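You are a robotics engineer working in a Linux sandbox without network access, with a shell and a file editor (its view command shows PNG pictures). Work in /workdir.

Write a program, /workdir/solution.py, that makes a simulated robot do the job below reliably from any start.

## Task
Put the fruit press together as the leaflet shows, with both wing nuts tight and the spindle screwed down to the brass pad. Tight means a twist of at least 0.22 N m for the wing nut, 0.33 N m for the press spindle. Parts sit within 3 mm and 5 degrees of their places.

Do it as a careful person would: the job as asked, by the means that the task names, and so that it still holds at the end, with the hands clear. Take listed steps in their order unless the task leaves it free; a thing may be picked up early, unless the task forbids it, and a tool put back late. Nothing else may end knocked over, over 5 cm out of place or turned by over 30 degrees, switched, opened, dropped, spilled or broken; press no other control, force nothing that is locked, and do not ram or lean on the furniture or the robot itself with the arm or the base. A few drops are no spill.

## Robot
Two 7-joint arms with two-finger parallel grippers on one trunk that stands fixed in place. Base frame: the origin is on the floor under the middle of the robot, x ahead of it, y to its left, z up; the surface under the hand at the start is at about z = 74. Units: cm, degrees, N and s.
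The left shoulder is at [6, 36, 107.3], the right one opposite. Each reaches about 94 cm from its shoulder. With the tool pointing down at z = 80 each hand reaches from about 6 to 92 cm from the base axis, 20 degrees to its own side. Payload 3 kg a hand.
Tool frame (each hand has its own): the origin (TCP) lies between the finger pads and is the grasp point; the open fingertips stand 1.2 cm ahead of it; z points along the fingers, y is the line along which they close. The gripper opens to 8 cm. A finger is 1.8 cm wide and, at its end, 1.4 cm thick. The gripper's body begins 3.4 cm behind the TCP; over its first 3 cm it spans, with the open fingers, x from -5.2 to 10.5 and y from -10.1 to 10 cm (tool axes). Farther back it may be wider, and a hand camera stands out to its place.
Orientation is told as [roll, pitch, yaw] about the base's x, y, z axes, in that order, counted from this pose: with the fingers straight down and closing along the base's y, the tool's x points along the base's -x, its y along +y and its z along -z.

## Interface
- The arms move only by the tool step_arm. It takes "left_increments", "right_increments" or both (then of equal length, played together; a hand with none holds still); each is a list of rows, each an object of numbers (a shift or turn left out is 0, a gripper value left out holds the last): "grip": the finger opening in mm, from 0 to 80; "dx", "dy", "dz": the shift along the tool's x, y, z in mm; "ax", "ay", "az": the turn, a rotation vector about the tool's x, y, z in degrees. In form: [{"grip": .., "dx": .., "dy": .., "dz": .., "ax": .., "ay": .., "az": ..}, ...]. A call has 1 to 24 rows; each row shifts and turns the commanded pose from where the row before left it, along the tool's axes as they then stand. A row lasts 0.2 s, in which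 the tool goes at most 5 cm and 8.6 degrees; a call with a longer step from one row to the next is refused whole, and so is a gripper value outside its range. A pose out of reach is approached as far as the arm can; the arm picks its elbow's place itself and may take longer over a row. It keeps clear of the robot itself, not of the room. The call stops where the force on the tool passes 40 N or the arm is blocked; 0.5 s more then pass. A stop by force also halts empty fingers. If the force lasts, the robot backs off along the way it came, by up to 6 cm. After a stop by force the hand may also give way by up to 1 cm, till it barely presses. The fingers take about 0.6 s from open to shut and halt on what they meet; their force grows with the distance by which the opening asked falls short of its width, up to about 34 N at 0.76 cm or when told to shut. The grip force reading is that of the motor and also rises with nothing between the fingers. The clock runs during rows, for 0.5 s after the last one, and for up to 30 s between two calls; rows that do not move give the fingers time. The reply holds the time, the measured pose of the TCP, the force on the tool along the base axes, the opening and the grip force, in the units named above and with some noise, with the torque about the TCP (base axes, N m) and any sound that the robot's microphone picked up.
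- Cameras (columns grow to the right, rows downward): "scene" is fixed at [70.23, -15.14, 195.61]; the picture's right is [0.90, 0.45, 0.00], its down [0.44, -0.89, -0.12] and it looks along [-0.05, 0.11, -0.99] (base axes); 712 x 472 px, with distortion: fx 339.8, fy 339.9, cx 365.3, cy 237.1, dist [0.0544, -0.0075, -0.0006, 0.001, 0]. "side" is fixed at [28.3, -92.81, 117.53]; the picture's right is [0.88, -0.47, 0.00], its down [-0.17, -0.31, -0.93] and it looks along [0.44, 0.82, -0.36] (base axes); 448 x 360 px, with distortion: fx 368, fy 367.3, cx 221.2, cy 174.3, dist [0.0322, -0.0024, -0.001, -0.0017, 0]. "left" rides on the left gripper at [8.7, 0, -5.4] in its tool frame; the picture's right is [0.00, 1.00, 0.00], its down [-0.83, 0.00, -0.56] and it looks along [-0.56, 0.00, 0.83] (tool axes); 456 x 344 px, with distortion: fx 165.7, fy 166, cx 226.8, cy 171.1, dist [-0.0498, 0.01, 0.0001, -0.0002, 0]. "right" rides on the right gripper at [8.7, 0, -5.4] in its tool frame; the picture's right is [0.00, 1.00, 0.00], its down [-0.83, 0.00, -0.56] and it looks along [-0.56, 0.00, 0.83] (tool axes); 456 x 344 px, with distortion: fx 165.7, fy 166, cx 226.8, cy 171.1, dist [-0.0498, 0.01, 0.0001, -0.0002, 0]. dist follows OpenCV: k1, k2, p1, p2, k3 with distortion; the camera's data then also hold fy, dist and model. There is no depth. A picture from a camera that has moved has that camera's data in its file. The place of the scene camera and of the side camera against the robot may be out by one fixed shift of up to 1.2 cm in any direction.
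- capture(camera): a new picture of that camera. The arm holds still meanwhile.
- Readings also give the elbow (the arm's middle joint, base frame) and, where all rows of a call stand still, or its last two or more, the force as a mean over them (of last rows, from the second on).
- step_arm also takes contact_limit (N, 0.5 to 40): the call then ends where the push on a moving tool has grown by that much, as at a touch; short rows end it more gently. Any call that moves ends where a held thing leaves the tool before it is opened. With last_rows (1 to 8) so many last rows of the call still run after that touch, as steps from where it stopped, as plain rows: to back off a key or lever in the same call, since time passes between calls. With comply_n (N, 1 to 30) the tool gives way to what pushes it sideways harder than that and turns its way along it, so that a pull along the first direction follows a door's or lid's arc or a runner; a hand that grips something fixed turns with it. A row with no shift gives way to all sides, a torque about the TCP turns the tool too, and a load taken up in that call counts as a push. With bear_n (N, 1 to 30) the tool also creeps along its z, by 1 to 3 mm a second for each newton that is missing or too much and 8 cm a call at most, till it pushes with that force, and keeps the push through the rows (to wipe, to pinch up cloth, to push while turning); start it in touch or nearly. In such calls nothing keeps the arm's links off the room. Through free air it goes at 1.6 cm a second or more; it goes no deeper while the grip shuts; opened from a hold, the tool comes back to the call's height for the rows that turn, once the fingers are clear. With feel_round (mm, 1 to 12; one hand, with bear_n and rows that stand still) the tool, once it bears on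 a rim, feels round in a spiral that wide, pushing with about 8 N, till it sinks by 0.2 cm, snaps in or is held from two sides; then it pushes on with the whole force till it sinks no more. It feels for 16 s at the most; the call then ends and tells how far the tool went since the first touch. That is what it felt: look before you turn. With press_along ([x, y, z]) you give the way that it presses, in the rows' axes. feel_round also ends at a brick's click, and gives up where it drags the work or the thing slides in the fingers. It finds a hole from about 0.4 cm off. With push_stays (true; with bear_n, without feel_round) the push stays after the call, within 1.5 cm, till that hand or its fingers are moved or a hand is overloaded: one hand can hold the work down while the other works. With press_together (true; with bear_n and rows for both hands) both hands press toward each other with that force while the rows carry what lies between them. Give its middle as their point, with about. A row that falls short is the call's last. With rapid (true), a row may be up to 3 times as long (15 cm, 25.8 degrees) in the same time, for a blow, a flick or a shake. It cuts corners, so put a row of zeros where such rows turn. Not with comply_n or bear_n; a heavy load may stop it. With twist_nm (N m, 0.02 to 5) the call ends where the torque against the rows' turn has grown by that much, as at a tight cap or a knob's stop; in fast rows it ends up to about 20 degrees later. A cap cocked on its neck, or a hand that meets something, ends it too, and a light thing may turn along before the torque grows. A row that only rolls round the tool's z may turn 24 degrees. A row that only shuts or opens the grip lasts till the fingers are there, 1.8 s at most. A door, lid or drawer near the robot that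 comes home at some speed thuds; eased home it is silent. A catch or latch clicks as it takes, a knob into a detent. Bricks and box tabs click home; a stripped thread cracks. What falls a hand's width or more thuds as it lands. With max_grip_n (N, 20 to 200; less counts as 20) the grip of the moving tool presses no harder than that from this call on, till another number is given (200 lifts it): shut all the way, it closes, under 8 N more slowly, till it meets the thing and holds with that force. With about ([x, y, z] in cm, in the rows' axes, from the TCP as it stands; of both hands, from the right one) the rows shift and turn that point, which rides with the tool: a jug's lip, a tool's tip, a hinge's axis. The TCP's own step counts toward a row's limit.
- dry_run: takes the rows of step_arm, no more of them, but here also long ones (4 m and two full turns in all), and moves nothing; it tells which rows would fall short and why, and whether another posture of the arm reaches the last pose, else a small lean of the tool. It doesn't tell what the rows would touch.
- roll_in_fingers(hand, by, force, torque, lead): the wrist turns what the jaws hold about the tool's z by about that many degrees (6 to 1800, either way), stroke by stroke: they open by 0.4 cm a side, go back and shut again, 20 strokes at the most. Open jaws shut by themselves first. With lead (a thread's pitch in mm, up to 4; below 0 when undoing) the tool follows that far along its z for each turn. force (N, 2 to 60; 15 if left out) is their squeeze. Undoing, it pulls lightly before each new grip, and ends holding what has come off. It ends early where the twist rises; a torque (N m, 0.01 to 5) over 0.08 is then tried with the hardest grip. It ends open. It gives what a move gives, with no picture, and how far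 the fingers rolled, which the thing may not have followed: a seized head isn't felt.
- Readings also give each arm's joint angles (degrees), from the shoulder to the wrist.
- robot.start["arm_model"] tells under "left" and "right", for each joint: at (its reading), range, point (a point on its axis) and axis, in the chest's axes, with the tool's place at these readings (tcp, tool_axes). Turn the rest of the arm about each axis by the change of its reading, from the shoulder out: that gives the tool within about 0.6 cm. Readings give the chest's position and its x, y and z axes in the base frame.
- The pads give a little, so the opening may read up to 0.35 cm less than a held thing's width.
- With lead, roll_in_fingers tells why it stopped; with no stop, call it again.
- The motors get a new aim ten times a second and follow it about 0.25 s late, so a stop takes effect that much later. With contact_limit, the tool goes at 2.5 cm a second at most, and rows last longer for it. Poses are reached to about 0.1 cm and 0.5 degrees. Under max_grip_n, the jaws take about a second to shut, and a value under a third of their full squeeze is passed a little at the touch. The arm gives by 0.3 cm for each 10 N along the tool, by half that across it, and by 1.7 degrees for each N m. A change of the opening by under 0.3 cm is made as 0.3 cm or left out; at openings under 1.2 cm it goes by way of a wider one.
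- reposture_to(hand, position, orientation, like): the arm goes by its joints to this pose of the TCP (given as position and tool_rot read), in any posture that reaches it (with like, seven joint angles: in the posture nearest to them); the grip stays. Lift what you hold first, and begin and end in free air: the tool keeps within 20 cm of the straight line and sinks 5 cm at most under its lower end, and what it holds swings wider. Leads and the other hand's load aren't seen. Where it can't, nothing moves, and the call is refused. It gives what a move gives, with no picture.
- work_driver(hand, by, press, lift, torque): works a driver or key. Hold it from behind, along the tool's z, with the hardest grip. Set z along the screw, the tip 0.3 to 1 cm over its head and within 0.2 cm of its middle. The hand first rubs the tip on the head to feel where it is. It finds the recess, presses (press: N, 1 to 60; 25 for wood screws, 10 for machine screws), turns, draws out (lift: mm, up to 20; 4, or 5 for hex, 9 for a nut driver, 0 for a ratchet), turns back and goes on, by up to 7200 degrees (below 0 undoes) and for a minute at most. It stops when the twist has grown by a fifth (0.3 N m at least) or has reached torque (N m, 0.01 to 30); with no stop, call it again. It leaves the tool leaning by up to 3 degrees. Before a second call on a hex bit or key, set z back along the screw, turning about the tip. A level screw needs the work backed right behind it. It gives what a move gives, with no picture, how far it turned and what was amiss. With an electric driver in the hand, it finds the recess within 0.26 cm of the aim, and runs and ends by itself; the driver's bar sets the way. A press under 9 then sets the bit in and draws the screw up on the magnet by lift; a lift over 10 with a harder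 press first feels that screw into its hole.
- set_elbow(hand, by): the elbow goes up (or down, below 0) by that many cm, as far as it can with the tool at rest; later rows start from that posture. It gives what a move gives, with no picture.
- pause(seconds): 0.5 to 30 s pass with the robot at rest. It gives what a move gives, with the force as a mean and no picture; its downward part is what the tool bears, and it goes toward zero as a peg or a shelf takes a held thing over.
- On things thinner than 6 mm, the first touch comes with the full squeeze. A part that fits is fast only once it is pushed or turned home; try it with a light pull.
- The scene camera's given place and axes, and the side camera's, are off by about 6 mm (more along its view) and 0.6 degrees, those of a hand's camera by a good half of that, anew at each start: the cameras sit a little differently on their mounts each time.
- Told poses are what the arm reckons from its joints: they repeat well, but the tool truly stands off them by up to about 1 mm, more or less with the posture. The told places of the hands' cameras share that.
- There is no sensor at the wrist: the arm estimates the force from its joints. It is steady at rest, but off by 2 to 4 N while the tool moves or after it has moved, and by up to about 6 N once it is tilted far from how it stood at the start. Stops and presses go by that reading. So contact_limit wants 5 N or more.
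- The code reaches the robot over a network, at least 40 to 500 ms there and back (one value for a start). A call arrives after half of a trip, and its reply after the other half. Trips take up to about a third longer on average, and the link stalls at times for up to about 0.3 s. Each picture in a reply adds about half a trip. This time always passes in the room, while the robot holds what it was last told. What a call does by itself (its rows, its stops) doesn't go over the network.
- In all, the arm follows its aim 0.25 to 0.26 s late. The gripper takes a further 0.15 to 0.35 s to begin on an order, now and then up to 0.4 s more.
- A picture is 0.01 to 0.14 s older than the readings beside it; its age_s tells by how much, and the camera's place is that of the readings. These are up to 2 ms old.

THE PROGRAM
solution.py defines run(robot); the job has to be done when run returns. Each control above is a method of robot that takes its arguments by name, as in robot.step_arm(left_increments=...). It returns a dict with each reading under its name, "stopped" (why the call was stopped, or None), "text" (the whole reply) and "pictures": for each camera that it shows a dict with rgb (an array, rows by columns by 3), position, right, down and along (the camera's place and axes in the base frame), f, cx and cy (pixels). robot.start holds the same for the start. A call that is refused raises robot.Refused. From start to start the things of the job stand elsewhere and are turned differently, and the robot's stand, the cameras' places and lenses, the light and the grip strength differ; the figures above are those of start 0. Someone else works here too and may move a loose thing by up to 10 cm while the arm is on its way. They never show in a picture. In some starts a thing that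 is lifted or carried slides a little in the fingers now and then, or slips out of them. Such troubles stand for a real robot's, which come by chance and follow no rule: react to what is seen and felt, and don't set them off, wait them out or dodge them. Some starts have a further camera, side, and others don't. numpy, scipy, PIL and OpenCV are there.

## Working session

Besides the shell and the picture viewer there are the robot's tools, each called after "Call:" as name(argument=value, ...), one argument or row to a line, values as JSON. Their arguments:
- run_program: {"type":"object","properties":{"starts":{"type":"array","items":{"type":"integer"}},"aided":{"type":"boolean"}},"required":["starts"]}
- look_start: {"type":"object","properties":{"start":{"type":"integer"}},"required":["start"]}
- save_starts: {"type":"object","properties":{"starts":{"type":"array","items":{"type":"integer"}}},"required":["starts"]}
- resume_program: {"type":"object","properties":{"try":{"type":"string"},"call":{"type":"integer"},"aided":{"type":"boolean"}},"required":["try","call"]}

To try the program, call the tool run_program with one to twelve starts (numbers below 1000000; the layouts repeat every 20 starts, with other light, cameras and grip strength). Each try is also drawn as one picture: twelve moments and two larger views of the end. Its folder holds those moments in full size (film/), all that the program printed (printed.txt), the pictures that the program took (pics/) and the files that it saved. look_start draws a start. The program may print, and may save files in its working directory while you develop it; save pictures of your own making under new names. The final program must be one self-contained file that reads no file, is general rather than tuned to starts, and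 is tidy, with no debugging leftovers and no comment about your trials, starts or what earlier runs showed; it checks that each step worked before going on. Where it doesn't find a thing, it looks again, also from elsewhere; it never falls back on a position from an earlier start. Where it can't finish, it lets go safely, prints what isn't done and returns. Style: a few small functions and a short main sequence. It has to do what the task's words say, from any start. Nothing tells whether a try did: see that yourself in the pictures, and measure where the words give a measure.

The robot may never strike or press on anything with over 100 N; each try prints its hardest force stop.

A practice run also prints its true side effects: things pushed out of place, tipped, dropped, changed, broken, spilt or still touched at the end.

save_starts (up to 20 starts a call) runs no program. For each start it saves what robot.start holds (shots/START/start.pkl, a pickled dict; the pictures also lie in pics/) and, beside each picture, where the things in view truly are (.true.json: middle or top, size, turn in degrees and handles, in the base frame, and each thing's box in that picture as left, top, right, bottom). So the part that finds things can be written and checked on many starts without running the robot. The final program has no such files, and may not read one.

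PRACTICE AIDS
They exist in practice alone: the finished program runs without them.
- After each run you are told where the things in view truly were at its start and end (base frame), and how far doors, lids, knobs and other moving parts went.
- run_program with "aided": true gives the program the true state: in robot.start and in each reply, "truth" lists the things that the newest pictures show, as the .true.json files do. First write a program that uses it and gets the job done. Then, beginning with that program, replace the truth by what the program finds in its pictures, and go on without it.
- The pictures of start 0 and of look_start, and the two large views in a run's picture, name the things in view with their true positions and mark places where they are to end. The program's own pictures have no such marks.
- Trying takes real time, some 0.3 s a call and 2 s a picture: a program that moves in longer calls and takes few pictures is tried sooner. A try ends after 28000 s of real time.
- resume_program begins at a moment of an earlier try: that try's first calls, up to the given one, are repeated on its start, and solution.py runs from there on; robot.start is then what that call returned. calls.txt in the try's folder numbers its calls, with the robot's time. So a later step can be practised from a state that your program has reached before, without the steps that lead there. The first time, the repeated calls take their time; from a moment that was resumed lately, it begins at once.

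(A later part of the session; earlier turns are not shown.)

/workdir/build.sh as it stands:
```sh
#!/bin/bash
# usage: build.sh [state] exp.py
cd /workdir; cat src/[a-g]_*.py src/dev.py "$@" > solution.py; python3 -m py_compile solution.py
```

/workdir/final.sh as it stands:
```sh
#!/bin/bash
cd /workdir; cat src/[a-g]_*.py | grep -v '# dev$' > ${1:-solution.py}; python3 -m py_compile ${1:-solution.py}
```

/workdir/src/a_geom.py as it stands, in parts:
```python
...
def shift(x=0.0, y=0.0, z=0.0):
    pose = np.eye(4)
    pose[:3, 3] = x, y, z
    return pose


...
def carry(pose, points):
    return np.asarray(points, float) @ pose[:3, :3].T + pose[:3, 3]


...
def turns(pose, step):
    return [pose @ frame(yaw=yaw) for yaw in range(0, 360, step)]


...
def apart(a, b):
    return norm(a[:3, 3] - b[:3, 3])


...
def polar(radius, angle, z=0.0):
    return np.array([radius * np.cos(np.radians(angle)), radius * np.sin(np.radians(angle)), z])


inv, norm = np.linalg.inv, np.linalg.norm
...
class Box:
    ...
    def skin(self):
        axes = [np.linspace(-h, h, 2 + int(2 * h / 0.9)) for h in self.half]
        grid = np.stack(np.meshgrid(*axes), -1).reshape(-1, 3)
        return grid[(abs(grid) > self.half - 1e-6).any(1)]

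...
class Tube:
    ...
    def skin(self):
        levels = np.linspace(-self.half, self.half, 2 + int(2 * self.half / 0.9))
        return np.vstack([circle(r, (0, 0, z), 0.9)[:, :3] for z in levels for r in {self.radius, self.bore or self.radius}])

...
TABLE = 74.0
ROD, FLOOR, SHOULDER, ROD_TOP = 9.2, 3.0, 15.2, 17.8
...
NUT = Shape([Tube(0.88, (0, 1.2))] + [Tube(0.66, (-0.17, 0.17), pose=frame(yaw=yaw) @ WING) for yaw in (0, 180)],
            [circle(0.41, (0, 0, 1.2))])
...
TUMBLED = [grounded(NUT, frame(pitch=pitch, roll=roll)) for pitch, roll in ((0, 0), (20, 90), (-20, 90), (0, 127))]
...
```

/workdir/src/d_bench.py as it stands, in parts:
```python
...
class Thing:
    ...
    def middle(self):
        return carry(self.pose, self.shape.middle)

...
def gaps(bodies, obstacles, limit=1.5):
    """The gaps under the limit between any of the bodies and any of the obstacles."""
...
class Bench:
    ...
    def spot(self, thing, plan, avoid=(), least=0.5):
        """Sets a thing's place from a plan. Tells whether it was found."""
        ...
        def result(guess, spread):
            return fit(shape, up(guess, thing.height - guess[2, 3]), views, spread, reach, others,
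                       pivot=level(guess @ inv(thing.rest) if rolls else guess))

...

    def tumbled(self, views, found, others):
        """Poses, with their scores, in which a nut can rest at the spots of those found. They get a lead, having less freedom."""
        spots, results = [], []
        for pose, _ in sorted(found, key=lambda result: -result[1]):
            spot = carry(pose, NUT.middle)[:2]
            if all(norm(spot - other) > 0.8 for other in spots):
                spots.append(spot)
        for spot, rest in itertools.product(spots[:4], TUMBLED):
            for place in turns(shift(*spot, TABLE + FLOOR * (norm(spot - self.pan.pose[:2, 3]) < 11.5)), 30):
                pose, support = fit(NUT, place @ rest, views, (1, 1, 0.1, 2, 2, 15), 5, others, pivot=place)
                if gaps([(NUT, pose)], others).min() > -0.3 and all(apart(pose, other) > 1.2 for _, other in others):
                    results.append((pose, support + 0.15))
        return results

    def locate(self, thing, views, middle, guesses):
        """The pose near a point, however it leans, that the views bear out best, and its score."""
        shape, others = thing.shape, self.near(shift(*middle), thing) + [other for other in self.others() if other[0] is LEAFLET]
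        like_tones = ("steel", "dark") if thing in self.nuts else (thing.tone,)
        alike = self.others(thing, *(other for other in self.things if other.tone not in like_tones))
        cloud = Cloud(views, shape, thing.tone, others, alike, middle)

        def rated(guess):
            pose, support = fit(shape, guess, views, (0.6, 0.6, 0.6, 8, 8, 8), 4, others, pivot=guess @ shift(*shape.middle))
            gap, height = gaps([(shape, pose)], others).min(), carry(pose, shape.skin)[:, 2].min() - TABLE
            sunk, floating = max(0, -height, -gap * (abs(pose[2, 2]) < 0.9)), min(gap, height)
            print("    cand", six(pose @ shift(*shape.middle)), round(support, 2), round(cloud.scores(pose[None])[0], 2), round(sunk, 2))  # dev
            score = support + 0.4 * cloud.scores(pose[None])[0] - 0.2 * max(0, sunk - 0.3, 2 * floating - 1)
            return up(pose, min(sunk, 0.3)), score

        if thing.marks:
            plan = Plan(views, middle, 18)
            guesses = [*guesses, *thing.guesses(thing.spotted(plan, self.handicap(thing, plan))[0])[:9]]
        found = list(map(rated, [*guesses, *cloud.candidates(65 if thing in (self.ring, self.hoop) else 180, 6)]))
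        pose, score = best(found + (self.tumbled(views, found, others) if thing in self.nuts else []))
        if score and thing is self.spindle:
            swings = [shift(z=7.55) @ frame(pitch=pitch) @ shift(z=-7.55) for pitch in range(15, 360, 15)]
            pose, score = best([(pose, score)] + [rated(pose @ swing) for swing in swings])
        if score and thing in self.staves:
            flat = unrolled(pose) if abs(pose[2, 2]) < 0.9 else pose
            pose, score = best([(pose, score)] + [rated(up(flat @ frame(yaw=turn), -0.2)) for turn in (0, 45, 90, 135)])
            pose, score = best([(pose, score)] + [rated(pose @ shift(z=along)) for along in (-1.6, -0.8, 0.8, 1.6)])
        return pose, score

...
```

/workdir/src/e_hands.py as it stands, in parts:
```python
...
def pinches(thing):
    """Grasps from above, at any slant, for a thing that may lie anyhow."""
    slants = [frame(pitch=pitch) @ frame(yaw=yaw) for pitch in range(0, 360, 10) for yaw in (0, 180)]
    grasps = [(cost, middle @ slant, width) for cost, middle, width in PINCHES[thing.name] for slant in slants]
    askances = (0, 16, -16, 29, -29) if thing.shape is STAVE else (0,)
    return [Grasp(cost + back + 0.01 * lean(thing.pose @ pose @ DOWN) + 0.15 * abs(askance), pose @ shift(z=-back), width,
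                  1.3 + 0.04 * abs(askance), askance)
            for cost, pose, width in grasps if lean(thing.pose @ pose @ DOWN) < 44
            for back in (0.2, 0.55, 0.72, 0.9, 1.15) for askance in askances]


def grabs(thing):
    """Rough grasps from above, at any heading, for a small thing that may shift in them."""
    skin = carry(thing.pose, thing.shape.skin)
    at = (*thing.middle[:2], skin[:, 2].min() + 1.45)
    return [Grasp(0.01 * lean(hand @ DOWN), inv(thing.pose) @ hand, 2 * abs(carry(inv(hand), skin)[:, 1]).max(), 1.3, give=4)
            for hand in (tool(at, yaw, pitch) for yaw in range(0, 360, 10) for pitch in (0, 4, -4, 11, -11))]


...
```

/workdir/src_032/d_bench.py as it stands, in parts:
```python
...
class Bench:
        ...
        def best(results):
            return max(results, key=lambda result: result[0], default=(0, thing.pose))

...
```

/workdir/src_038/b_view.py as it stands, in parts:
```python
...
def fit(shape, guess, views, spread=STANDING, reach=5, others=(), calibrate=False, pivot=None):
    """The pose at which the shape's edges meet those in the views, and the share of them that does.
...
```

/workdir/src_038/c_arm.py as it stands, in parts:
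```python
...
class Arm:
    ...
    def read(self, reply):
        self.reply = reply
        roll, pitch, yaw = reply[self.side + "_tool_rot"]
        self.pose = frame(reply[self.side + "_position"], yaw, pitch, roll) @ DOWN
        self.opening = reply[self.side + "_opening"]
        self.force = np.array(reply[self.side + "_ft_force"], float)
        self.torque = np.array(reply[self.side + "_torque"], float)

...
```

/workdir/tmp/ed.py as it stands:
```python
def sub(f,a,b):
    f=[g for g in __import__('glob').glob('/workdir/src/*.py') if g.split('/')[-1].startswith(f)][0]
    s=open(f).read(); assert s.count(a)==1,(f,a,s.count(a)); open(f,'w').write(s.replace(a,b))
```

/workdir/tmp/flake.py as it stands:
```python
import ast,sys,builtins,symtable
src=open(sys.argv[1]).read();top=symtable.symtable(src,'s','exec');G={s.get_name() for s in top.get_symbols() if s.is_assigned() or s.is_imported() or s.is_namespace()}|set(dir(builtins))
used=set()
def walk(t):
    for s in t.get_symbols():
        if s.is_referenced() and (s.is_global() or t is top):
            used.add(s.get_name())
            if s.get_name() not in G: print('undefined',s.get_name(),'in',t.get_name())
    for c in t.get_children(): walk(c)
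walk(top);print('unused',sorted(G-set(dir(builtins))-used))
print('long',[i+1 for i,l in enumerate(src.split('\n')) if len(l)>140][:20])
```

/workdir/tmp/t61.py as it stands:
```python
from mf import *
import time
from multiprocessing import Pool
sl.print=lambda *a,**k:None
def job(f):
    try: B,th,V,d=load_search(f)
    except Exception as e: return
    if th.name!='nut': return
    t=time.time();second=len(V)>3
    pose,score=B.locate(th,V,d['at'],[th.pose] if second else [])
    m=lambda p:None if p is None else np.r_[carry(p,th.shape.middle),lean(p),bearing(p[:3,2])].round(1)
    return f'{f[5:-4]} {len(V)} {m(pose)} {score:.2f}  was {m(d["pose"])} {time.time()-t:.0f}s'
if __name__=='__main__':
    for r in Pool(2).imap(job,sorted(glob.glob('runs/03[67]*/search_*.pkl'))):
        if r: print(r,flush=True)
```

View /workdir/tmp/a.png

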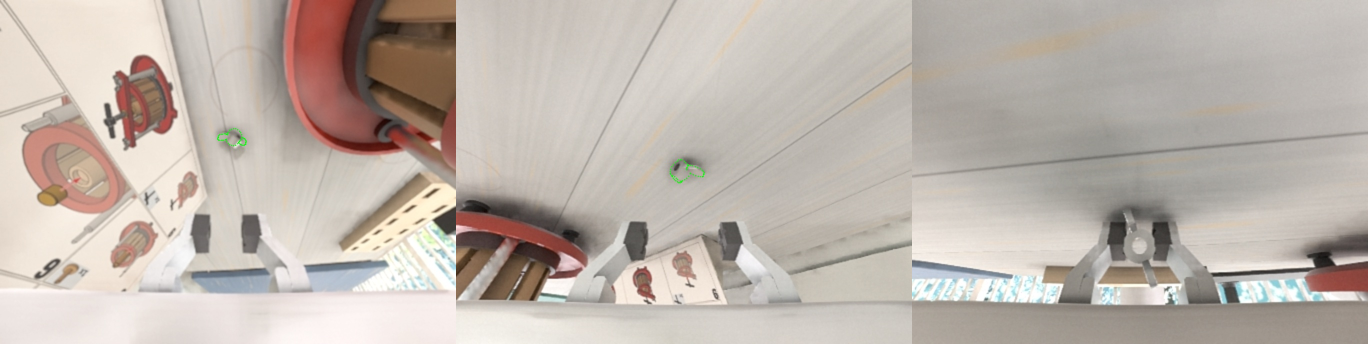

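```bash
cd /workdir; cat > tmp/e7.py <<'E'
from ed import sub
sub('e_','''                  1.3 + 0.04 * abs(askance), askance)
''','''                  1.3 + 0.04 * abs(askance), askance, 2.5 if thing.shape is NUT else 0.5)
''')
sub('e_','at = (*thing.middle[:2], skin[:, 2].min() + 1.45)','at = (*thing.middle[:2], max(TABLE, skin[:, 2].min()) + 1.45)')
s=open('/workdir/src/d_bench.py').read()
a=s.index('    def tumbled(');b=s.index('    def locate(')
new='''    def tumbled(self, views, found, others):
        """The best pose in which a nut can rest near those found, and its score. It gets a lead, having less freedom."""
        def rests(spot):
            places = turns(shift(*spot[:2], TABLE + FLOOR * (norm(spot[:2] - self.pan.pose[:2, 3]) < 11.5)), 30)
            for place, rest in itertools.product(places, TUMBLED):
                pose, support = fit(NUT, place @ rest, views, (1, 1, 0.1, 2, 2, 15), 5, others, pivot=place)
                clear = gaps([(NUT, pose)], others).min() > -0.3 and all(apart(pose, other) > 1.2 for _, other in others)
                yield pose, clear * (support + 0.15)

        spots = []
        for pose, _ in sorted(found, key=lambda result: -result[1]):
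            if all(norm(carry(pose, NUT.middle) - spot) > 2 for spot in spots):
                spots.append(carry(pose, NUT.middle))
        pose, score = best(result for spot in spots[:3] for result in rests(spot))
        around = [carry(pose, NUT.middle) + polar(0.9, angle) for angle in range(0, 360, 90) if 0.5 < score < 0.85]
        return best([(pose, score)] + [result for spot in around for result in rests(spot)])

'''
open('/workdir/src/d_bench.py','w').write(s[:a]+new+s[b:])
sub('d_','(self.tumbled(views, found, others) if thing in self.nuts else [])','([self.tumbled(views, found, others)] if found and thing in self.nuts else [])')
E
python3 tmp/e7.py; sed -i "s#runs/03\[67\]\*/search_\*.pkl#runs/03[78]*/search_0*.pkl#; s/^    t=time.time();second/    B.leaflet.put(frame((73.4,-1.2,74),-6.7));t=time.time();second/" tmp/t61.py; OMP_NUM_THREADS=1 python3 tmp/t61.py
```

```text
037_start122/search_00 3 [  40.4  -15.7   74.9   90.2 -122.2] 0.54  was [  39.8  -15.9   75.3   81.7 -127. ] 32s
037_start122/search_01 6 [  40.3  -16.2   74.9   90.5 -129.4] 0.48  was [  39.8  -15.9   75.4   81.2 -128.6] 31s
037_start122/search_02 3 [ 70.1   8.1  74.8  89.9 118. ] 0.66  was [ 91.1 -26.8  77.6  62.5 -42. ] 31s
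037_start122/search_03 3 [69.4  8.9 74.9 91.1 46.5] 0.76  was [ 69.7   9.6  75.2  85.  113.8] 33s
037_start122/search_04 3 [  26.4    6.7   74.9   90.2 -121. ] 0.39  was [ 26.5   7.4  74.9  90.2 117.2] 12s
037_start122/search_05 3 [  40.3  -15.7   74.8  126.9 -116.6] 0.59  was [  40.4  -15.6   75.2   89.7 -118.5] 27s
037_start122/search_06 3 [  31.4  -43.    74.9   90.  -116.9] 0.60  was [ 31.7 -42.4  75.5  88.    4.6] 21s
037_start122/search_07 6 [  31.5  -43.5   74.8  127.2 -143.4] 0.48  was [  31.3  -43.6   75.5  101.1 -146.2] 21s
037_start122/search_08 3 [ 56.  -17.   75.1   0.5 168.7] 0.41  was [ 78.  -13.1  80.3 110.8 -27.6] 11s
037_start122/search_09 3 [69.2  9.  75.  89.4 43.3] 0.82  was [ 82.5  -0.   76.2  69.2 -42. ] 34s
038_start122/search_00 3 [  40.5  -15.2   74.8  127.  -121. ] 0.61  was [ 40.8 -15.5  74.7 127.1 177.6] 25s
038_start122/search_01 6 [  40.5  -15.6   74.7  126.7 -175.8] 0.49  was [  40.5  -15.6   74.7  126.7 -175.8] 23s
038_start122/search_02 3 [69.7  8.5 74.9 90.5 41.1] 0.69  was [ 70.    8.1  74.8  90.3 117.1] 24s
038_start122/search_03 6 [69.5  8.9 74.9 89.8 47.9] 0.74  was [ 69.4   8.6  74.6 125.7  67.7] 50s
038_start122/search_04 3 [69.3  8.9 75.  89.3 47.2] 0.81  was [69.3  8.9 75.  89.3 47.2] 26s
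038_start122/search_05 6 [69.2  9.  75.  89.7 44.9] 0.78  was [69.2  9.  75.  89.7 44.9] 47s
038_start122/search_06 3 [63.8 29.7 74.9 89.6 -5.6] 0.89  was [63.8 29.7 74.9 89.6 -5.6] 6s
038_start122/search_07 6 [63.9 29.8 74.9 88.6 -7.6] 0.76  was [63.9 29.8 74.9 88.6 -7.6] 35s
038_start122/search_08 3 [ 62.6  29.4  75.1   0.4 -52.3] 0.90  was [ 62.6  29.4  75.1   0.4 -52.3] 5s
038_start122/search_09 6 [ 62.6  29.4  75.1   1.3 -46.8] 0.87  was [ 62.6  29.4  75.1   1.3 -46.8] 9s
```

```bash
cd /workdir; ./final.sh tmp/final.py; python3 tmp/flake.py tmp/final.py; awk 'length>130{print FILENAME": "FNR}' tmp/final.py; ./build.sh; cp -r src src_039
```

```text
unused ['ROD', 'WING', 'radii', 'run', 'x']
long []
```

Call:
run_program(
  starts=[200,203,204,205,207,208,209,211],
)

```text
start 200: the program ran to its end; ended at 1483 s after 939 calls; force stops 0; side effects: none; picture: runs/039_start200/film.png
truly, at the start (base frame, cm): press pan middle [72.9, 1.4, 82.9], turned -93.0 degrees; socket ring middle [85.6, 43.7, 75.0], turned 129.0 degrees; oak stave middle [58.5, 44.2, 79.6], turned -92.0 degrees; oak stave middle [58.3, 39.6, 79.6], turned -92.0 degrees; oak stave middle [58.1, 35.0, 79.6], turned -92.0 degrees; oak stave middle [57.9, 30.4, 79.6], turned -92.0 degrees; oak stave middle [57.8, 25.8, 79.6], turned -92.0 degrees; oak stave middle [57.6, 21.2, 79.6], turned -92.0 degrees; oak stave middle [64.5, 44.0, 79.6], turned -92.0 degrees; oak stave middle [64.3, 39.4, 79.6], turned -92.0 degrees; oak stave middle [64.1, 34.8, 79.6], turned -92.0 degrees; oak stave middle [63.9, 30.2, 79.6], turned -92.0 degrees; oak stave middle [63.7, 25.6, 79.6], turned -92.0 degrees; oak stave middle [63.6, 21.0, 79.6], turned -92.0 degrees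; top hoop middle [89.1, -27.4, 74.7], turned 139.0 degrees; beech ram middle [79.2, -49.2, 79.4], turned -119.0 degrees
truly, at the end (base frame, cm): press pan middle [72.9, 1.4, 82.9], turned -93.0 degrees; socket ring middle [74.0, 1.4, 78.0], turned 87.0 degrees; oak stave middle [68.3, 3.3, 82.4], turned -108.0 degrees; oak stave middle [68.1, 0.2, 82.4], turned -78.0 degrees; oak stave middle [69.5, -2.6, 82.4], turned -48.0 degrees; oak stave middle [72.1, -4.3, 82.4], turned -18.0 degrees; oak stave middle [75.2, -4.5, 82.4], turned -168.0 degrees; oak stave middle [78.0, -3.1, 82.4], turned -139.0 degrees; oak stave middle [70.0, 5.9, 82.4], turned 42.0 degrees; oak stave middle [72.7, 7.3, 82.4], turned 12.0 degrees; oak stave middle [75.9, 7.1, 82.4], turned -18.0 degrees; oak stave middle [78.4, 5.4, 82.4], turned -49.0 degrees; oak stave middle [79.8, 2.6, 82.4], turned -78.0 degrees; oak stave middle [79.7, -0.5, 82.4], turned -108.0 degrees; top hoop middle [74.0, 1.4, 86.9], turned 119.0 degrees; beech ram middle [74.1, 1.3, 82.4], turned -17.0 degrees
The nut is tight at 0.77 N m, after 6.2 turns.
The nut is tight at 0.74 N m, after 6.2 turns.
The spindle is tight at 0.67 N m, after 4.0 turns.
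The press is together.

start 203: the program ran to its end; ended at 1708 s after 1103 calls; force stops 0; side effects: none; picture: runs/039_start203/film.png
truly, at the start (base frame, cm): press pan middle [73.7, 0.0, 82.9], turned -95.0 degrees; socket ring middle [92.2, 35.8, 75.0], turned 134.0 degrees; oak stave middle [57.9, 45.1, 79.6], turned -86.0 degrees; oak stave middle [58.2, 40.5, 79.6], turned -86.0 degrees; oak stave middle [58.5, 35.9, 79.6], turned -86.0 degrees; oak stave middle [58.8, 31.3, 79.6], turned -86.0 degrees; oak stave middle [59.1, 26.7, 79.6], turned -86.0 degrees; oak stave middle [59.4, 22.1, 79.6], turned -86.0 degrees; oak stave middle [63.9, 45.5, 79.6], turned -86.0 degrees; oak stave middle [64.2, 40.9, 79.6], turned -86.0 degrees; oak stave middle [64.5, 36.3, 79.6], turned -86.0 degrees; oak stave middle [64.8, 31.7, 79.6], turned -86.0 degrees; oak stave middle [65.1, 27.1, 79.6], turned -86.0 degrees; oak stave middle [65.4, 22.5, 79.6], turned -86.0 degrees; top hoop middle [86.8, -22.5, 74.7], turned -90.0 degrees; beech ram middle [85.3, -45.5, 79.4], turned -165.0 degrees
truly, at the end (base frame, cm): press pan middle [73.7, 0.0, 82.9], turned -96.0 degrees; socket ring middle [74.8, -0.1, 78.0], turned 84.0 degrees; oak stave middle [71.0, 4.5, 82.4], turned 39.0 degrees; oak stave middle [73.8, 5.8, 82.4], turned 9.0 degrees; oak stave middle [76.9, 5.5, 82.4], turned -21.0 degrees; oak stave middle [79.5, 3.7, 82.4], turned -51.0 degrees; oak stave middle [80.8, 0.9, 82.4], turned 99.0 degrees; oak stave middle [80.4, -2.3, 82.4], turned -111.0 degrees; oak stave middle [69.2, 2.0, 82.4], turned -110.0 degrees; oak stave middle [68.9, -1.1, 82.4], turned -81.0 degrees; oak stave middle [70.2, -3.9, 82.4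], turned -51.0 degrees; oak stave middle [72.7, -5.7, 82.4], turned -21.0 degrees; oak stave middle [75.8, -6.1, 82.4], turned -170.0 degrees; oak stave middle [78.6, -4.8, 82.4], turned -141.0 degrees; top hoop middle [74.9, -0.1, 86.9], turned -111.0 degrees; beech ram middle [74.9, -0.3, 82.4], turned -156.0 degrees
Setback with the staves: the stave does not go in.
The nut is tight at 0.50 N m, after 6.3 turns.
The nut is tight at 0.80 N m, after 6.7 turns.
The spindle is tight at 0.93 N m, after 4.0 turns.
The press is together.

start 204: the program ran to its end; ended at 1558 s after 1005 calls; force stops 0; side effects: none; picture: runs/039_start204/film.png
truly, at the start (base frame, cm): press pan middle [61.8, 1.8, 82.9], turned -94.0 degrees; socket ring middle [65.1, 43.1, 75.0], turned -11.0 degrees; oak stave middle [37.4, 43.1, 79.6], turned -89.0 degrees; oak stave middle [37.5, 38.5, 79.6], turned -89.0 degrees; oak stave middle [37.5, 33.9, 79.6], turned -89.0 degrees; oak stave middle [37.6, 29.3, 79.6], turned -89.0 degrees; oak stave middle [37.7, 24.7, 79.6], turned -89.0 degrees; oak stave middle [37.8, 20.1, 79.6], turned -89.0 degrees; oak stave middle [43.4, 43.2, 79.6], turned -89.0 degrees; oak stave middle [43.5, 38.6, 79.6], turned -89.0 degrees; oak stave middle [43.5, 34.0, 79.6], turned -89.0 degrees; oak stave middle [43.6, 29.4, 79.6], turned -89.0 degrees; oak stave middle [43.7, 24.8, 79.6], turned -89.0 degrees; oak stave middle [43.8, 20.2, 79.6], turned -89.0 degrees; top hoop middle [67.3, -22.2, 74.7], turned 162.0 degrees; beech ram middle [63.9, -38.5, 79.4], turned -177.0 degrees
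truly, at the end (base frame, cm): press pan middle [61.8, 1.9, 82.9], turned -94.0 degrees; socket ring middle [62.9, 1.8, 78.0], turned -94.0 degrees; oak stave middle [59.0, 6.4, 82.4], turned 41.0 degrees; oak stave middle [61.8, 7.7, 82.4], turned 10.0 degrees; oak stave middle [64.9, 7.5, 82.4], turned -20.0 degrees; oak stave middle [67.4, 5.7, 82.4], turned -49.0 degrees; oak stave middle [68.8, 2.9, 82.4], turned -79.0 degrees; oak stave middle [68.6, -0.1, 82.4], turned -109.0 degrees; oak stave middle [57.3, 3.8, 82.4], turned -109.0 degrees; oak stave middle [57.0, 0.7, 82.4], turned -79.0 degrees; oak stave middle [58.4, -2.1, 82.4], turned -50.0 degrees; oak stave middle [60.9, -3.8, 82.4], turned -19.0 degrees; oak stave middle [64.0, -4.1, 82.4], turned 11.0 degrees; oak stave middle [66.8, -2.7, 82.4], turned 41.0 degrees; top hoop middle [63.0, 1.9, 86.9], turned -173.0 degrees; beech ram middle [63.1, 1.7, 82.4], turned 178.0 degrees
Setback with the staves: the stave has slipped out of the fingers.
Setback with the staves: the stave has slipped out of the fingers.
Setback with the pad: the pad has slipped out of the fingers.
The nut is tight at 0.75 N m, after 6.2 turns.
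The nut is tight at 0.67 N m, after 6.1 turns.
The spindle is tight at 0.96 N m, after 4.1 turns.
The press is together.

start 205: the program ran to its end; ended at 1430 s after 829 calls; force stops 1, the hardest at 40 N; side effects: none; picture: runs/039_start205/film.png
truly, at the start (base frame, cm): press pan middle [62.2, -5.1, 82.9], turned -89.0 degrees; socket ring middle [73.1, 16.5, 75.0], turned 1.0 degrees; oak stave middle [49.0, 40.2, 79.6], turned -86.0 degrees; oak stave middle [49.3, 35.6, 79.6], turned -86.0 degrees; oak stave middle [49.6, 31.1, 79.6], turned -86.0 degrees; oak stave middle [49.8, 26.5, 79.6], turned -86.0 degrees; oak stave middle [50.1, 21.9, 79.6], turned -86.0 degrees; oak stave middle [50.4, 17.3, 79.6], turned -86.0 degrees; oak stave middle [55.0, 40.6, 79.6], turned -86.0 degrees; oak stave middle [55.2, 36.0, 79.6], turned -86.0 degrees; oak stave middle [55.5, 31.4, 79.6], turned -86.0 degrees; oak stave middle [55.8, 26.9, 79.6], turned -86.0 degrees; oak stave middle [56.1, 22.3, 79.6], turned -86.0 degrees; oak stave middle [56.4, 17.7, 79.6], turned -86.0 degrees; top hoop middle [78.0, -27.7, 74.7], turned -79.0 degrees; beech ram middle [71.5, -43.8, 79.4], turned -92.0 degrees
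truly, at the end (base frame, cm): press pan middle [62.2, -5.1, 82.9], turned -89.0 degrees; socket ring middle [63.3, -5.0, 78.0], turned -89.0 degrees; oak stave middle [57.5, -3.5, 82.4], turned -104.0 degrees; oak stave middle [57.5, -6.6, 82.4], turned -74.0 degrees; oak stave middle [59.1, -9.3, 82.4], turned -44.0 degrees; oak stave middle [61.8, -10.8, 82.4], turned -14.0 degrees; oak stave middle [64.9, -10.8, 82.4], turned 16.0 degrees; oak stave middle [67.6, -9.2, 82.4], turned -135.0 degrees; oak stave middle [59.1, -0.9, 82.4], turned 45.0 degrees; oak stave middle [61.7, 0.7, 82.4], turned 16.0 degrees; oak stave middle [64.8, 0.8, 82.4], turned -14.0 degrees; oak stave middle [67.6, -0.7, 82.4], turned -44.0 degrees; oak stave middle [69.2, -3.4, 82.4], turned -74.0 degrees; oak stave middle [69.2, -6.5, 82.4], turned -104.0 degrees; top hoop middle [63.4, -5.0, 86.9], turned -32.0 degrees; beech ram middle [63.4, -5.2, 82.4], turned -92.0 degrees
The nut is tight at 0.74 N m, after 6.2 turns.
The nut is tight at 0.70 N m, after 6.1 turns.
The spindle is tight at 0.85 N m, after 4.0 turns.
The press is together.

start 207: the program ran to its end; ended at 1467 s after 961 calls; force stops 0; side effects: none; picture: runs/039_start207/film.png
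truly, at the start (base frame, cm): press pan middle [57.5, 6.1, 82.9], turned 84.0 degrees; socket ring middle [60.8, 36.4, 75.0], turned 32.0 degrees; oak stave middle [38.2, 49.6, 79.6], turned -94.0 degrees; oak stave middle [37.8, 45.0, 79.6], turned -94.0 degrees; oak stave middle [37.5, 40.4, 79.6], turned -94.0 degrees; oak stave middle [37.2, 35.8, 79.6], turned -94.0 degrees; oak stave middle [36.9, 31.2, 79.6], turned -94.0 degrees; oak stave middle [36.5, 26.6, 79.6], turned -94.0 degrees; oak stave middle [44.2, 49.1, 79.6], turned -94.0 degrees; oak stave middle [43.8, 44.6, 79.6], turned -94.0 degrees; oak stave middle [43.5, 40.0, 79.6], turned -94.0 degrees; oak stave middle [43.2, 35.4, 79.6], turned -94.0 degrees; oak stave middle [42.8, 30.8, 79.6], turned -94.0 degrees; oak stave middle [42.5, 26.2, 79.6], turned -94.0 degrees; top hoop middle [62.0, -17.0, 74.7], turned -90.0 degrees; beech ram middle [74.0, -40.9, 79.4], turned 91.0 degrees
truly, at the end (base frame, cm): press pan middle [57.5, 6.0, 82.9], turned 83.0 degrees; socket ring middle [56.2, 6.2, 78.0], turned -97.0 degrees; oak stave middle [50.7, 8.4, 82.4], turned -112.0 degrees; oak stave middle [50.3, 5.3, 82.4], turned -82.0 degrees; oak stave middle [51.5, 2.5, 82.4], turned -52.0 degrees; oak stave middle [54.0, 0.6, 82.4], turned 158.0 degrees; oak stave middle [57.1, 0.2, 82.4], turned 8.0 degrees; oak stave middle [59.9, 1.5, 82.4], turned 38.0 degrees; oak stave middle [52.5, 10.9, 82.4], turned 37.0 degrees; oak stave middle [55.4, 12.1, 82.4], turned -173.0 degrees; oak stave middle [58.4, 11.7, 82.4], turned -22.0 degrees; oak stave middle [60.9, 9.9, 82.4], turned -52.0 degrees; oak stave middle [62.2, 7.1, 82.4], turned -82.0 degrees; oak stave middle [61.8, 4.0,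 82.4], turned -112.0 degrees; top hoop middle [56.3, 6.2, 86.9], turned -66.0 degrees; beech ram middle [56.3, 6.0, 82.4], turned 174.0 degrees
Setback with the ring: the ring is not where it was.
Setback with the ring: the ring does not go in.
The nut is tight at 0.90 N m, after 6.1 turns.
The nut is tight at 0.67 N m, after 6.1 turns.
The spindle is tight at 1.05 N m, after 4.1 turns.
The press is together.

start 208: the program ran to its end; ended at 1346 s after 835 calls; force stops 0; side effects: none; picture: runs/039_start208/film.png
truly, at the start (base frame, cm): press pan middle [60.5, -4.8, 82.9], turned -90.0 degrees; socket ring middle [71.8, 19.3, 75.0], turned -172.0 degrees; oak stave middle [49.7, 34.5, 79.6], turned -91.0 degrees; oak stave middle [49.6, 29.9, 79.6], turned -91.0 degrees; oak stave middle [49.5, 25.3, 79.6], turned -91.0 degrees; oak stave middle [49.5, 20.7, 79.6], turned -91.0 degrees; oak stave middle [49.4, 16.1, 79.6], turned -91.0 degrees; oak stave middle [49.3, 11.5, 79.6], turned -91.0 degrees; oak stave middle [55.7, 34.4, 79.6], turned -91.0 degrees; oak stave middle [55.6, 29.8, 79.6], turned -91.0 degrees; oak stave middle [55.5, 25.2, 79.6], turned -91.0 degrees; oak stave middle [55.5, 20.6, 79.6], turned -91.0 degrees; oak stave middle [55.4, 16.0, 79.6], turned -91.0 degrees; oak stave middle [55.3, 11.4, 79.6], turned -91.0 degrees; top hoop middle [78.2, -37.3, 74.7], turned 1.0 degrees; beech ram middle [78.1, -54.8, 79.4], turned -71.0 degrees
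truly, at the end (base frame, cm): press pan middle [60.5, -4.8, 82.9], turned -90.0 degrees; socket ring middle [61.6, -4.7, 78.0], turned 90.0 degrees; oak stave middle [57.3, -0.4, 82.4], turned 45.0 degrees; oak stave middle [60.0, 1.1, 82.4], turned 15.0 degrees; oak stave middle [63.1, 1.1, 82.4], turned -15.0 degrees; oak stave middle [65.8, -0.4, 82.4], turned -45.0 degrees; oak stave middle [67.3, -3.1, 82.4], turned -75.0 degrees; oak stave middle [67.4, -6.2, 82.4], turned -105.0 degrees; oak stave middle [55.7, -3.1, 82.4], turned -105.0 degrees; oak stave middle [55.8, -6.2, 82.4], turned -75.0 degrees; oak stave middle [57.3, -8.9, 82.4], turned -44.0 degrees; oak stave middle [60.0, -10.5, 82.4], turned -15.0 degrees; oak stave middle [63.1, -10.5, 82.4], turned 15.0 degrees; oak stave middle [65.8, -8.9, 82.4], turned -135.0 degrees; top hoop middle [61.6, -4.6, 86.9], turned 31.0 degrees; beech ram middle [61.7, -4.8, 82.4], turned -55.0 degrees
The nut is tight at 0.66 N m, after 6.2 turns.
The nut is tight at 0.74 N m, after 6.1 turns.
The spindle is tight at 0.59 N m, after 4.2 turns.
The press is together.

start 209: the program ran to its end; ended at 1487 s after 931 calls; force stops 0; side effects: none; picture: runs/039_start209/film.png
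truly, at the start (base frame, cm): press pan middle [67.9, -10.2, 82.9], turned -86.0 degrees; socket ring middle [75.6, 22.9, 75.0], turned 104.0 degrees; oak stave middle [49.7, 38.0, 79.6], turned -94.0 degrees; oak stave middle [49.4, 33.4, 79.6], turned -94.0 degrees; oak stave middle [49.1, 28.8, 79.6], turned -94.0 degrees; oak stave middle [48.8, 24.2, 79.6], turned -94.0 degrees; oak stave middle [48.5, 19.6, 79.6], turned -94.0 degrees; oak stave middle [48.2, 15.0, 79.6], turned -94.0 degrees; oak stave middle [55.7, 37.6, 79.6], turned -94.0 degrees; oak stave middle [55.4, 33.0, 79.6], turned -94.0 degrees; oak stave middle [55.1, 28.4, 79.6], turned -94.0 degrees; oak stave middle [54.8, 23.8, 79.6], turned -94.0 degrees; oak stave middle [54.5, 19.2, 79.6], turned -94.0 degrees; oak stave middle [54.2, 14.6, 79.6], turned -94.0 degrees; top hoop middle [70.4, -31.9, 74.7], turned 180.0 degrees; beech ram middle [79.0, -51.5, 79.4], turned -48.0 degrees
truly, at the end (base frame, cm): press pan middle [67.8, -10.3, 82.9], turned -86.0 degrees; socket ring middle [68.9, -10.1, 78.0], turned 95.0 degrees; oak stave middle [64.3, -6.3, 82.4], turned 50.0 degrees; oak stave middle [66.9, -4.5, 82.4], turned 20.0 degrees; oak stave middle [70.0, -4.2, 82.4], turned -10.0 degrees; oak stave middle [72.8, -5.6, 82.4], turned -40.0 degrees; oak stave middle [74.5, -8.1, 82.4], turned -70.0 degrees; oak stave middle [74.8, -11.2, 82.4], turned -101.0 degrees; oak stave middle [63.0, -9.0, 82.4], turned -100.0 degrees; oak stave middle [63.3, -12.1, 82.4], turned -71.0 degrees; oak stave middle [65.0, -14.7, 82.4], turned -40.0 degrees; oak stave middle [67.8, -16.0, 82.4], turned 170.0 degrees; oak stave middle [70.9, -15.8, 82.4], turned -160.0 degrees; oak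 stave middle [73.5, -14.0, 82.4], turned -130.0 degrees; top hoop middle [68.9, -10.1, 86.9], turned -145.0 degrees; beech ram middle [69.0, -10.2, 82.4], turned -29.0 degrees
The nut is tight at 0.58 N m, after 6.1 turns.
The nut is tight at 0.82 N m, after 6.1 turns.
The spindle is tight at 1.23 N m, after 4.4 turns.
The press is together.

start 211: the program ran to its end; ended at 1605 s after 950 calls; force stops 0; side effects: none; picture: runs/039_start211/film.png
truly, at the start (base frame, cm): press pan middle [59.8, -4.1, 82.9], turned 95.0 degrees; socket ring middle [65.0, 30.0, 75.0], turned 177.0 degrees; oak stave middle [44.4, 38.0, 79.6], turned -90.0 degrees; oak stave middle [44.4, 33.4, 79.6], turned -90.0 degrees; oak stave middle [44.4, 28.8, 79.6], turned -90.0 degrees; oak stave middle [44.5, 24.2, 79.6], turned -90.0 degrees; oak stave middle [44.5, 19.6, 79.6], turned -90.0 degrees; oak stave middle [44.5, 15.0, 79.6], turned -90.0 degrees; oak stave middle [50.4, 38.0, 79.6], turned -90.0 degrees; oak stave middle [50.4, 33.4, 79.6], turned -90.0 degrees; oak stave middle [50.4, 28.8, 79.6], turned -90.0 degrees; oak stave middle [50.5, 24.2, 79.6], turned -90.0 degrees; oak stave middle [50.5, 19.6, 79.6], turned -90.0 degrees; oak stave middle [50.5, 15.0, 79.6], turned -90.0 degrees; top hoop middle [67.0, -27.0, 74.7], turned -90.0 degrees; beech ram middle [65.0, -41.4, 79.4], turned -99.0 degrees
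truly, at the end (base frame, cm): press pan middle [59.9, -3.9, 82.9], turned 95.0 degrees; socket ring middle [58.7, -4.0, 78.0], turned 95.0 degrees; oak stave middle [52.8, -3.0, 82.4], turned -99.0 degrees; oak stave middle [53.1, -6.1, 82.4], turned -69.0 degrees; oak stave middle [54.9, -8.6, 82.4], turned -39.0 degrees; oak stave middle [57.7, -9.9, 82.4], turned 171.0 degrees; oak stave middle [60.8, -9.6, 82.4], turned 20.0 degrees; oak stave middle [63.4, -7.8, 82.4], turned -129.0 degrees; oak stave middle [54.1, -0.2, 82.4], turned 50.0 degrees; oak stave middle [56.6, 1.6, 82.4], turned 21.0 degrees; oak stave middle [59.7, 1.9, 82.4], turned -9.0 degrees; oak stave middle [62.5, 0.6, 82.4], turned -39.0 degrees; oak stave middle [64.3, -1.9, 82.4], turned -69.0 degrees; oak stave middle [64.7, -5.0, 82.4], turned -99.0 degrees; top hoop middle [58.8, -4.0, 86.9], turned -71.0 degrees; beech ram middle [58.7, -4.1, 82.4], turned -95.0 degrees
Setback with the ring: the ring has slipped out of the fingers.
Setback with the bar: the bar is not where it was.
The nut is tight at 0.75 N m, after 6.0 turns.
The nut is tight at 0.56 N m, after 5.9 turns.
The spindle is tight at 0.92 N m, after 4.0 turns.
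The press is together.
```

```bash
cd /workdir; cat tmp/scan.py; python3 tmp/scan.py 039 | cut -c1-220; ls runs/039_start200 | grep -v "^s[0-9]\|state"; ls runs/039_start200/film
```

```text
import sys,re,glob,numpy as np
for run in sorted(sum((glob.glob(f'runs/{a}*') for a in sys.argv[1:]),[])):
    L=open(run+'/log.txt').read().split('\n');step='';out=[];tw=[];low=[];turn=None;mins={}
    for n,l in enumerate(L,1):
        if l.startswith('#####'): step=l[6:]
        m=re.match(r'  (sight \w+|held|stands|rods|rolled) .* ([\d.]+)$',l)
        if m:
            k=(m[1]+':'+step.replace('seat_','').replace('fasten_','f_')) ;v=float(m[2])
            if v<mins.get(k,(9,))[0]: mins[k]=(v,n)
        m=re.match(r'  lowered, (\S+) left',l)
        if m and not(-.3<float(m[1])<.3 or step in('seat_ram',) and 2.3<float(m[1])<2.9 or step=='seat_ring' and 12.4<float(m[1])<13): out.append(f'{n}:{step} left {m[1]}')
        m=re.match(r'  stroke \[.*?\] ([\d.]+) t',l)
        if m: turn=m[1]
        if l.startswith('  twists'): tw.append(turn+' turns '+l[9:][-22:])
        if l.startswith('  touch at') and abs(float(l.split()[-1]))>.3: out.append(f'{n}:{step} touch {float(l.split()[-1]):.2f}')
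        if l.startswith('  slid?') and l.endswith('True') or l.startswith(('Setback','dry','  unwind','  centre','  lies','The ','Not','@@@')): out.append(f'{n}:{step} '+l[:110])
        if l.startswith('calibrate'): out.append('cal %s %s'%(re.search(r'\] ([\d.]{4})',l)[1],l[l.rindex('['):]))
    print('=====',run);print(*out,sep='\n');print(*tw,sep='\n');print('low:',*[f'{k} {v[0]}@{v[1]};' for k,v in mins.items() if v[0]<.55])
===== runs/039_start200
cal 0.93 [-0.42 -0.2  -0.58 -0.28  0.37  0.05]
cal 0.97 [-0.13  0.44  0.44  0.12  0.43 -0.43]
373:seat_ram   centre ring [ 0.04 -0.06]
427:seat_bar   centre ram [-0.02 -0.03]
482:fasten_nut The nut is tight at 0.77 N m, after 6.2 turns.
517:fasten_nut The nut is tight at 0.74 N m, after 6.2 turns.
603:fasten_spindle The spindle is tight at 0.67 N m, after 4.0 turns.
606:fasten_spindle The press is together.
5.43 turns [0.38 0.48 0.86 0.77]
5.47 turns [0.38 0.57 0.67 0.74]
3.21 turns 4 0.4  0.55 0.6  0.67]
low: held:stave 0.0@141;
===== runs/039_start203
cal 0.92 [ 0.11  0.1  -0.18  0.15 -0.15  0.11]
cal 0.92 [-0.08  0.29 -0.47 -0.07  0.29  0.03]
146:seat_stave left 1.00
153:seat_stave left 0.97
160:seat_stave left 0.97
167:seat_stave left 0.94
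179:seat_stave left 0.93
186:seat_stave left 0.95
193:seat_stave left 0.94
200:seat_stave left 0.94
217:seat_stave   slid? [-0.06 -0.08  0.2   0.45 14.47 -0.18] 1.0 True
222:seat_stave left 0.90
229:seat_stave left 0.88
230:seat_stave Setback with the staves: the stave does not go in.
233:seat_stave   slid? [ 0.41  0.07  0.79  0.44 -1.21 -0.1 ] 0.99 True
378:seat_stave left 0.30
510:seat_hoop   slid? [ 0.06  0.03  0.66 -1.72  0.99  0.02] 0.93 True
532:seat_ram   centre ring [ 0.01 -0.07]
588:seat_bar   centre ram [-0.05  0.1 ]
639:fasten_nut The nut is tight at 0.50 N m, after 6.3 turns.
662:fasten_nut touch 0.57
680:fasten_nut The nut is tight at 0.80 N m, after 6.7 turns.
703:fasten_spindle   slid? [-0.22 -0.03  0.1  -0.02  3.68 -0.02] 0.54 True
732:fasten_spindle left 2.59
775:fasten_spindle The spindle is tight at 0.93 N m, after 4.0 turns.
778:fasten_spindle The press is together.
5.56 turns [0.11 0.74 0.76 0.5 ]
5.93 turns 5 0.45 0.47 0.66 0.8 ]
3.23 turns 3 0.5  0.38 0.53 0.93]
low: sight pan:ring 0.54@62; held:stave 0.0@141; held:hoop 0.12@509; held:f_nut 0.33@651; rolled:f_spindle 0.39@701; held:f_spindle 0.2@702;
===== runs/039_start204
cal 0.93 [-0.09  0.02  0.86  0.13  0.18 -0.32]
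cal 0.95 [-0.1   0.09  0.15 -0.17  0.6  -0.21]
273:seat_stave Setback with the staves: the stave has slipped out of the fingers.
327:seat_stave Setback with the staves: the stave has slipped out of the fingers.
365:retrieve   lies stave [ 43.26  13.19  74.54 -89.69   1.   -78.22]
484:seat_ram   centre ring [-0.   -0.09]
519:seat_pad Setback with the pad: the pad has slipped out of the fingers.
585:seat_bar   centre ram [-0.11  0.04]
637:fasten_nut The nut is tight at 0.75 N m, after 6.2 turns.
669:fasten_nut The nut is tight at 0.67 N m, after 6.1 turns.
738:fasten_spindle The spindle is tight at 0.96 N m, after 4.1 turns.
742:fasten_spindle The press is together.
5.40 turns 6 0.37 0.51 0.64 0.75]
5.36 turns 2 0.34 0.56 0.67 0.67]
3.31 turns [0.96]
low: sight spindle:survey 0.47@33;
===== runs/039_start205
cal 0.92 [-0.07 -0.34 -0.37 -0.36  0.55 -0.33]
cal 0.92 [ 0.18 -0.06  0.28 -0.09  0.24 -0.06]
83:seat_ring left 0.70
332:seat_ram   centre ring [-0.01 -0.11]
348:seat_ram left 2.30
386:seat_bar   centre ram [0.02 0.09]
437:fasten_nut The nut is tight at 0.74 N m, after 6.2 turns.
479:fasten_nut The nut is tight at 0.70 N m, after 6.1 turns.
552:fasten_spindle The spindle is tight at 0.85 N m, after 4.0 turns.
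555:fasten_spindle The press is together.
5.45 turns .54  0.56  0.63  0.74]
5.35 turns 2 0.49 0.55 0.69 0.7 ]
3.23 turns .17 -0.34 -0.1   0.13]
3.27 turns [0.15 0.59 0.71 0.85]
low: held:f_nut 0.49@457;
===== runs/039_start207
cal 0.92 [ 0.34  0.37 -1.07 -0.23  0.1  -0.22]
cal 0.94 [ 0.21 -0.19 -0.09 -0.16 -0.52  0.84]
63:seat_ring Setback with the ring: the ring is not where it was.
95:seat_ring   slid? [ 0.08 -0.02  0.03  0.07 -5.74 -0.18] 0.95 True
96:seat_ring left 11.61
108:seat_ring   slid? [ 0.02 -0.01  0.04  0.32 -4.82  0.61] 0.98 True
109:seat_ring left 11.45
128:seat_ring   slid? [ 0.03 -0.03  0.01 -0.01 -6.    0.06] 0.98 True
129:seat_ring left 11.49
136:seat_ring left 12.03
138:seat_ring   slid? [ 0.03  0.06 -0.02 -0.19 -4.39  0.17] 0.96 True
148:seat_ring   slid? [-0.03 -0.   -0.08  0.58  4.09  0.46] 0.97 True
149:seat_ring left 11.84
175:seat_ring   slid? [ 0.02 -0.01 -0.   -0.05 -5.79  0.65] 0.97 True
176:seat_ring left 11.45
185:seat_ring left 5.82
186:seat_ring Setback with the ring: the ring does not go in.
472:seat_ram   centre ring [ 0.06 -0.08]
529:seat_bar   centre ram [0.03 0.12]
579:fasten_nut The nut is tight at 0.90 N m, after 6.1 turns.
611:fasten_nut The nut is tight at 0.67 N m, after 6.1 turns.
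692:fasten_spindle The spindle is tight at 1.05 N m, after 4.1 turns.
696:fasten_spindle The press is together.
5.36 turns [0.16 0.48 0.79 0.9 ]
5.34 turns [0.4  0.61 0.68 0.67]
3.31 turns [0.52 0.61 0.6  1.05]
low: sight ring:ring 0.04@61; held:ring 0.25@94;
===== runs/039_start208
cal 0.94 [ 0.09  0.03  0.17 -0.05  0.19 -0.17]
cal 0.91 [-0.03 -0.07  0.14 -0.43  0.1  -0.17]
322:seat_ram   centre ring [ 0.02 -0.07]
381:seat_bar   centre ram [-0.04  0.15]
434:fasten_nut The nut is tight at 0.66 N m, after 6.2 turns.
467:fasten_nut The nut is tight at 0.74 N m, after 6.1 turns.
555:fasten_spindle The spindle is tight at 0.59 N m, after 4.2 turns.
557:fasten_spindle The press is together.
5.46 turns 8 0.45 0.62 0.6  0.66]
5.37 turns 9 0.46 0.54 0.64 0.74]
3.45 turns [0.48 0.65 0.62 0.59]
low:
===== runs/039_start209
cal 0.98 [-0.21  0.01 -0.26 -0.34  0.29 -0.06]
cal 0.93 [ 0.28  0.2  -0.56  0.13 -0.3   0.11]
370:seat_ram   centre ring [ 0.07 -0.  ]
423:seat_bar   centre ram [-0.04  0.09]
473:fasten_nut The nut is tight at 0.58 N m, after 6.1 turns.
505:fasten_nut The nut is tight at 0.82 N m, after 6.1 turns.
593:fasten_spindle The spindle is tight at 1.23 N m, after 4.4 turns.
596:fasten_spindle The press is together.
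5.36 turns 8 0.54 0.65 0.59 0.58]
5.35 turns 6 0.49 0.47 0.62 0.82]
3.61 turns 8 0.6  0.56 0.59 1.23]
low: sight pan:ring 0.54@62; held:stave 0.0@228;
===== runs/039_start211
cal 0.93 [ 0.2   0.02  1.3   0.1  -0.27  0.1 ]
cal 0.96 [-0.26 -0.22  0.02 -0.32  0.57 -0.62]
80:seat_ring left 11.43
87:seat_ring   slid? [ 0.05 -0.04 -0.06  0.42 -5.19 -0.39] 0.88 True
88:seat_ring left 11.72
100:seat_ring   slid? [ 0.07 -0.   -0.01  0.56 -5.46  0.23] 0.91 True
101:seat_ring left 11.73
108:seat_ring left 12.22
117:seat_ring left 0.95
119:seat_ring Setback with the ring: the ring has slipped out of the fingers.
397:seat_ram   centre ring [-0.03 -0.07]
453:seat_bar   centre ram [ 0.1 -0. ]
459:seat_bar Setback with the bar: the bar is not where it was.
472:seat_bar   centre ram [0.06 0.01]
529:fasten_nut The nut is tight at 0.75 N m, after 6.0 turns.
566:fasten_nut The nut is tight at 0.56 N m, after 5.9 turns.
655:fasten_spindle The spindle is tight at 0.92 N m, after 4.0 turns.
659:fasten_spindle The press is together.
0.32 turns .17  0.1   0.03 -0.03]
5.30 turns [0.45 0.61 0.75]
5.20 turns 3 0.47 0.56 0.57 0.56]
3.29 turns [0.26 0.58 0.72 0.92]
low: rods:ring 0.54@56; held:ring 0.3@86; sight bar:bar 0.29@457;
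calls.txt
film
film.png
log.txt
pics
printed.txt
solution.py
00_0s.png
01_65s.png
02_98s.png
03_163s.png
04_235s.png
05_369s.png
06_513s.png
07_741s.png
08_871s.png
09_1076s.png
10_1257s.png
11_1483s.png
```

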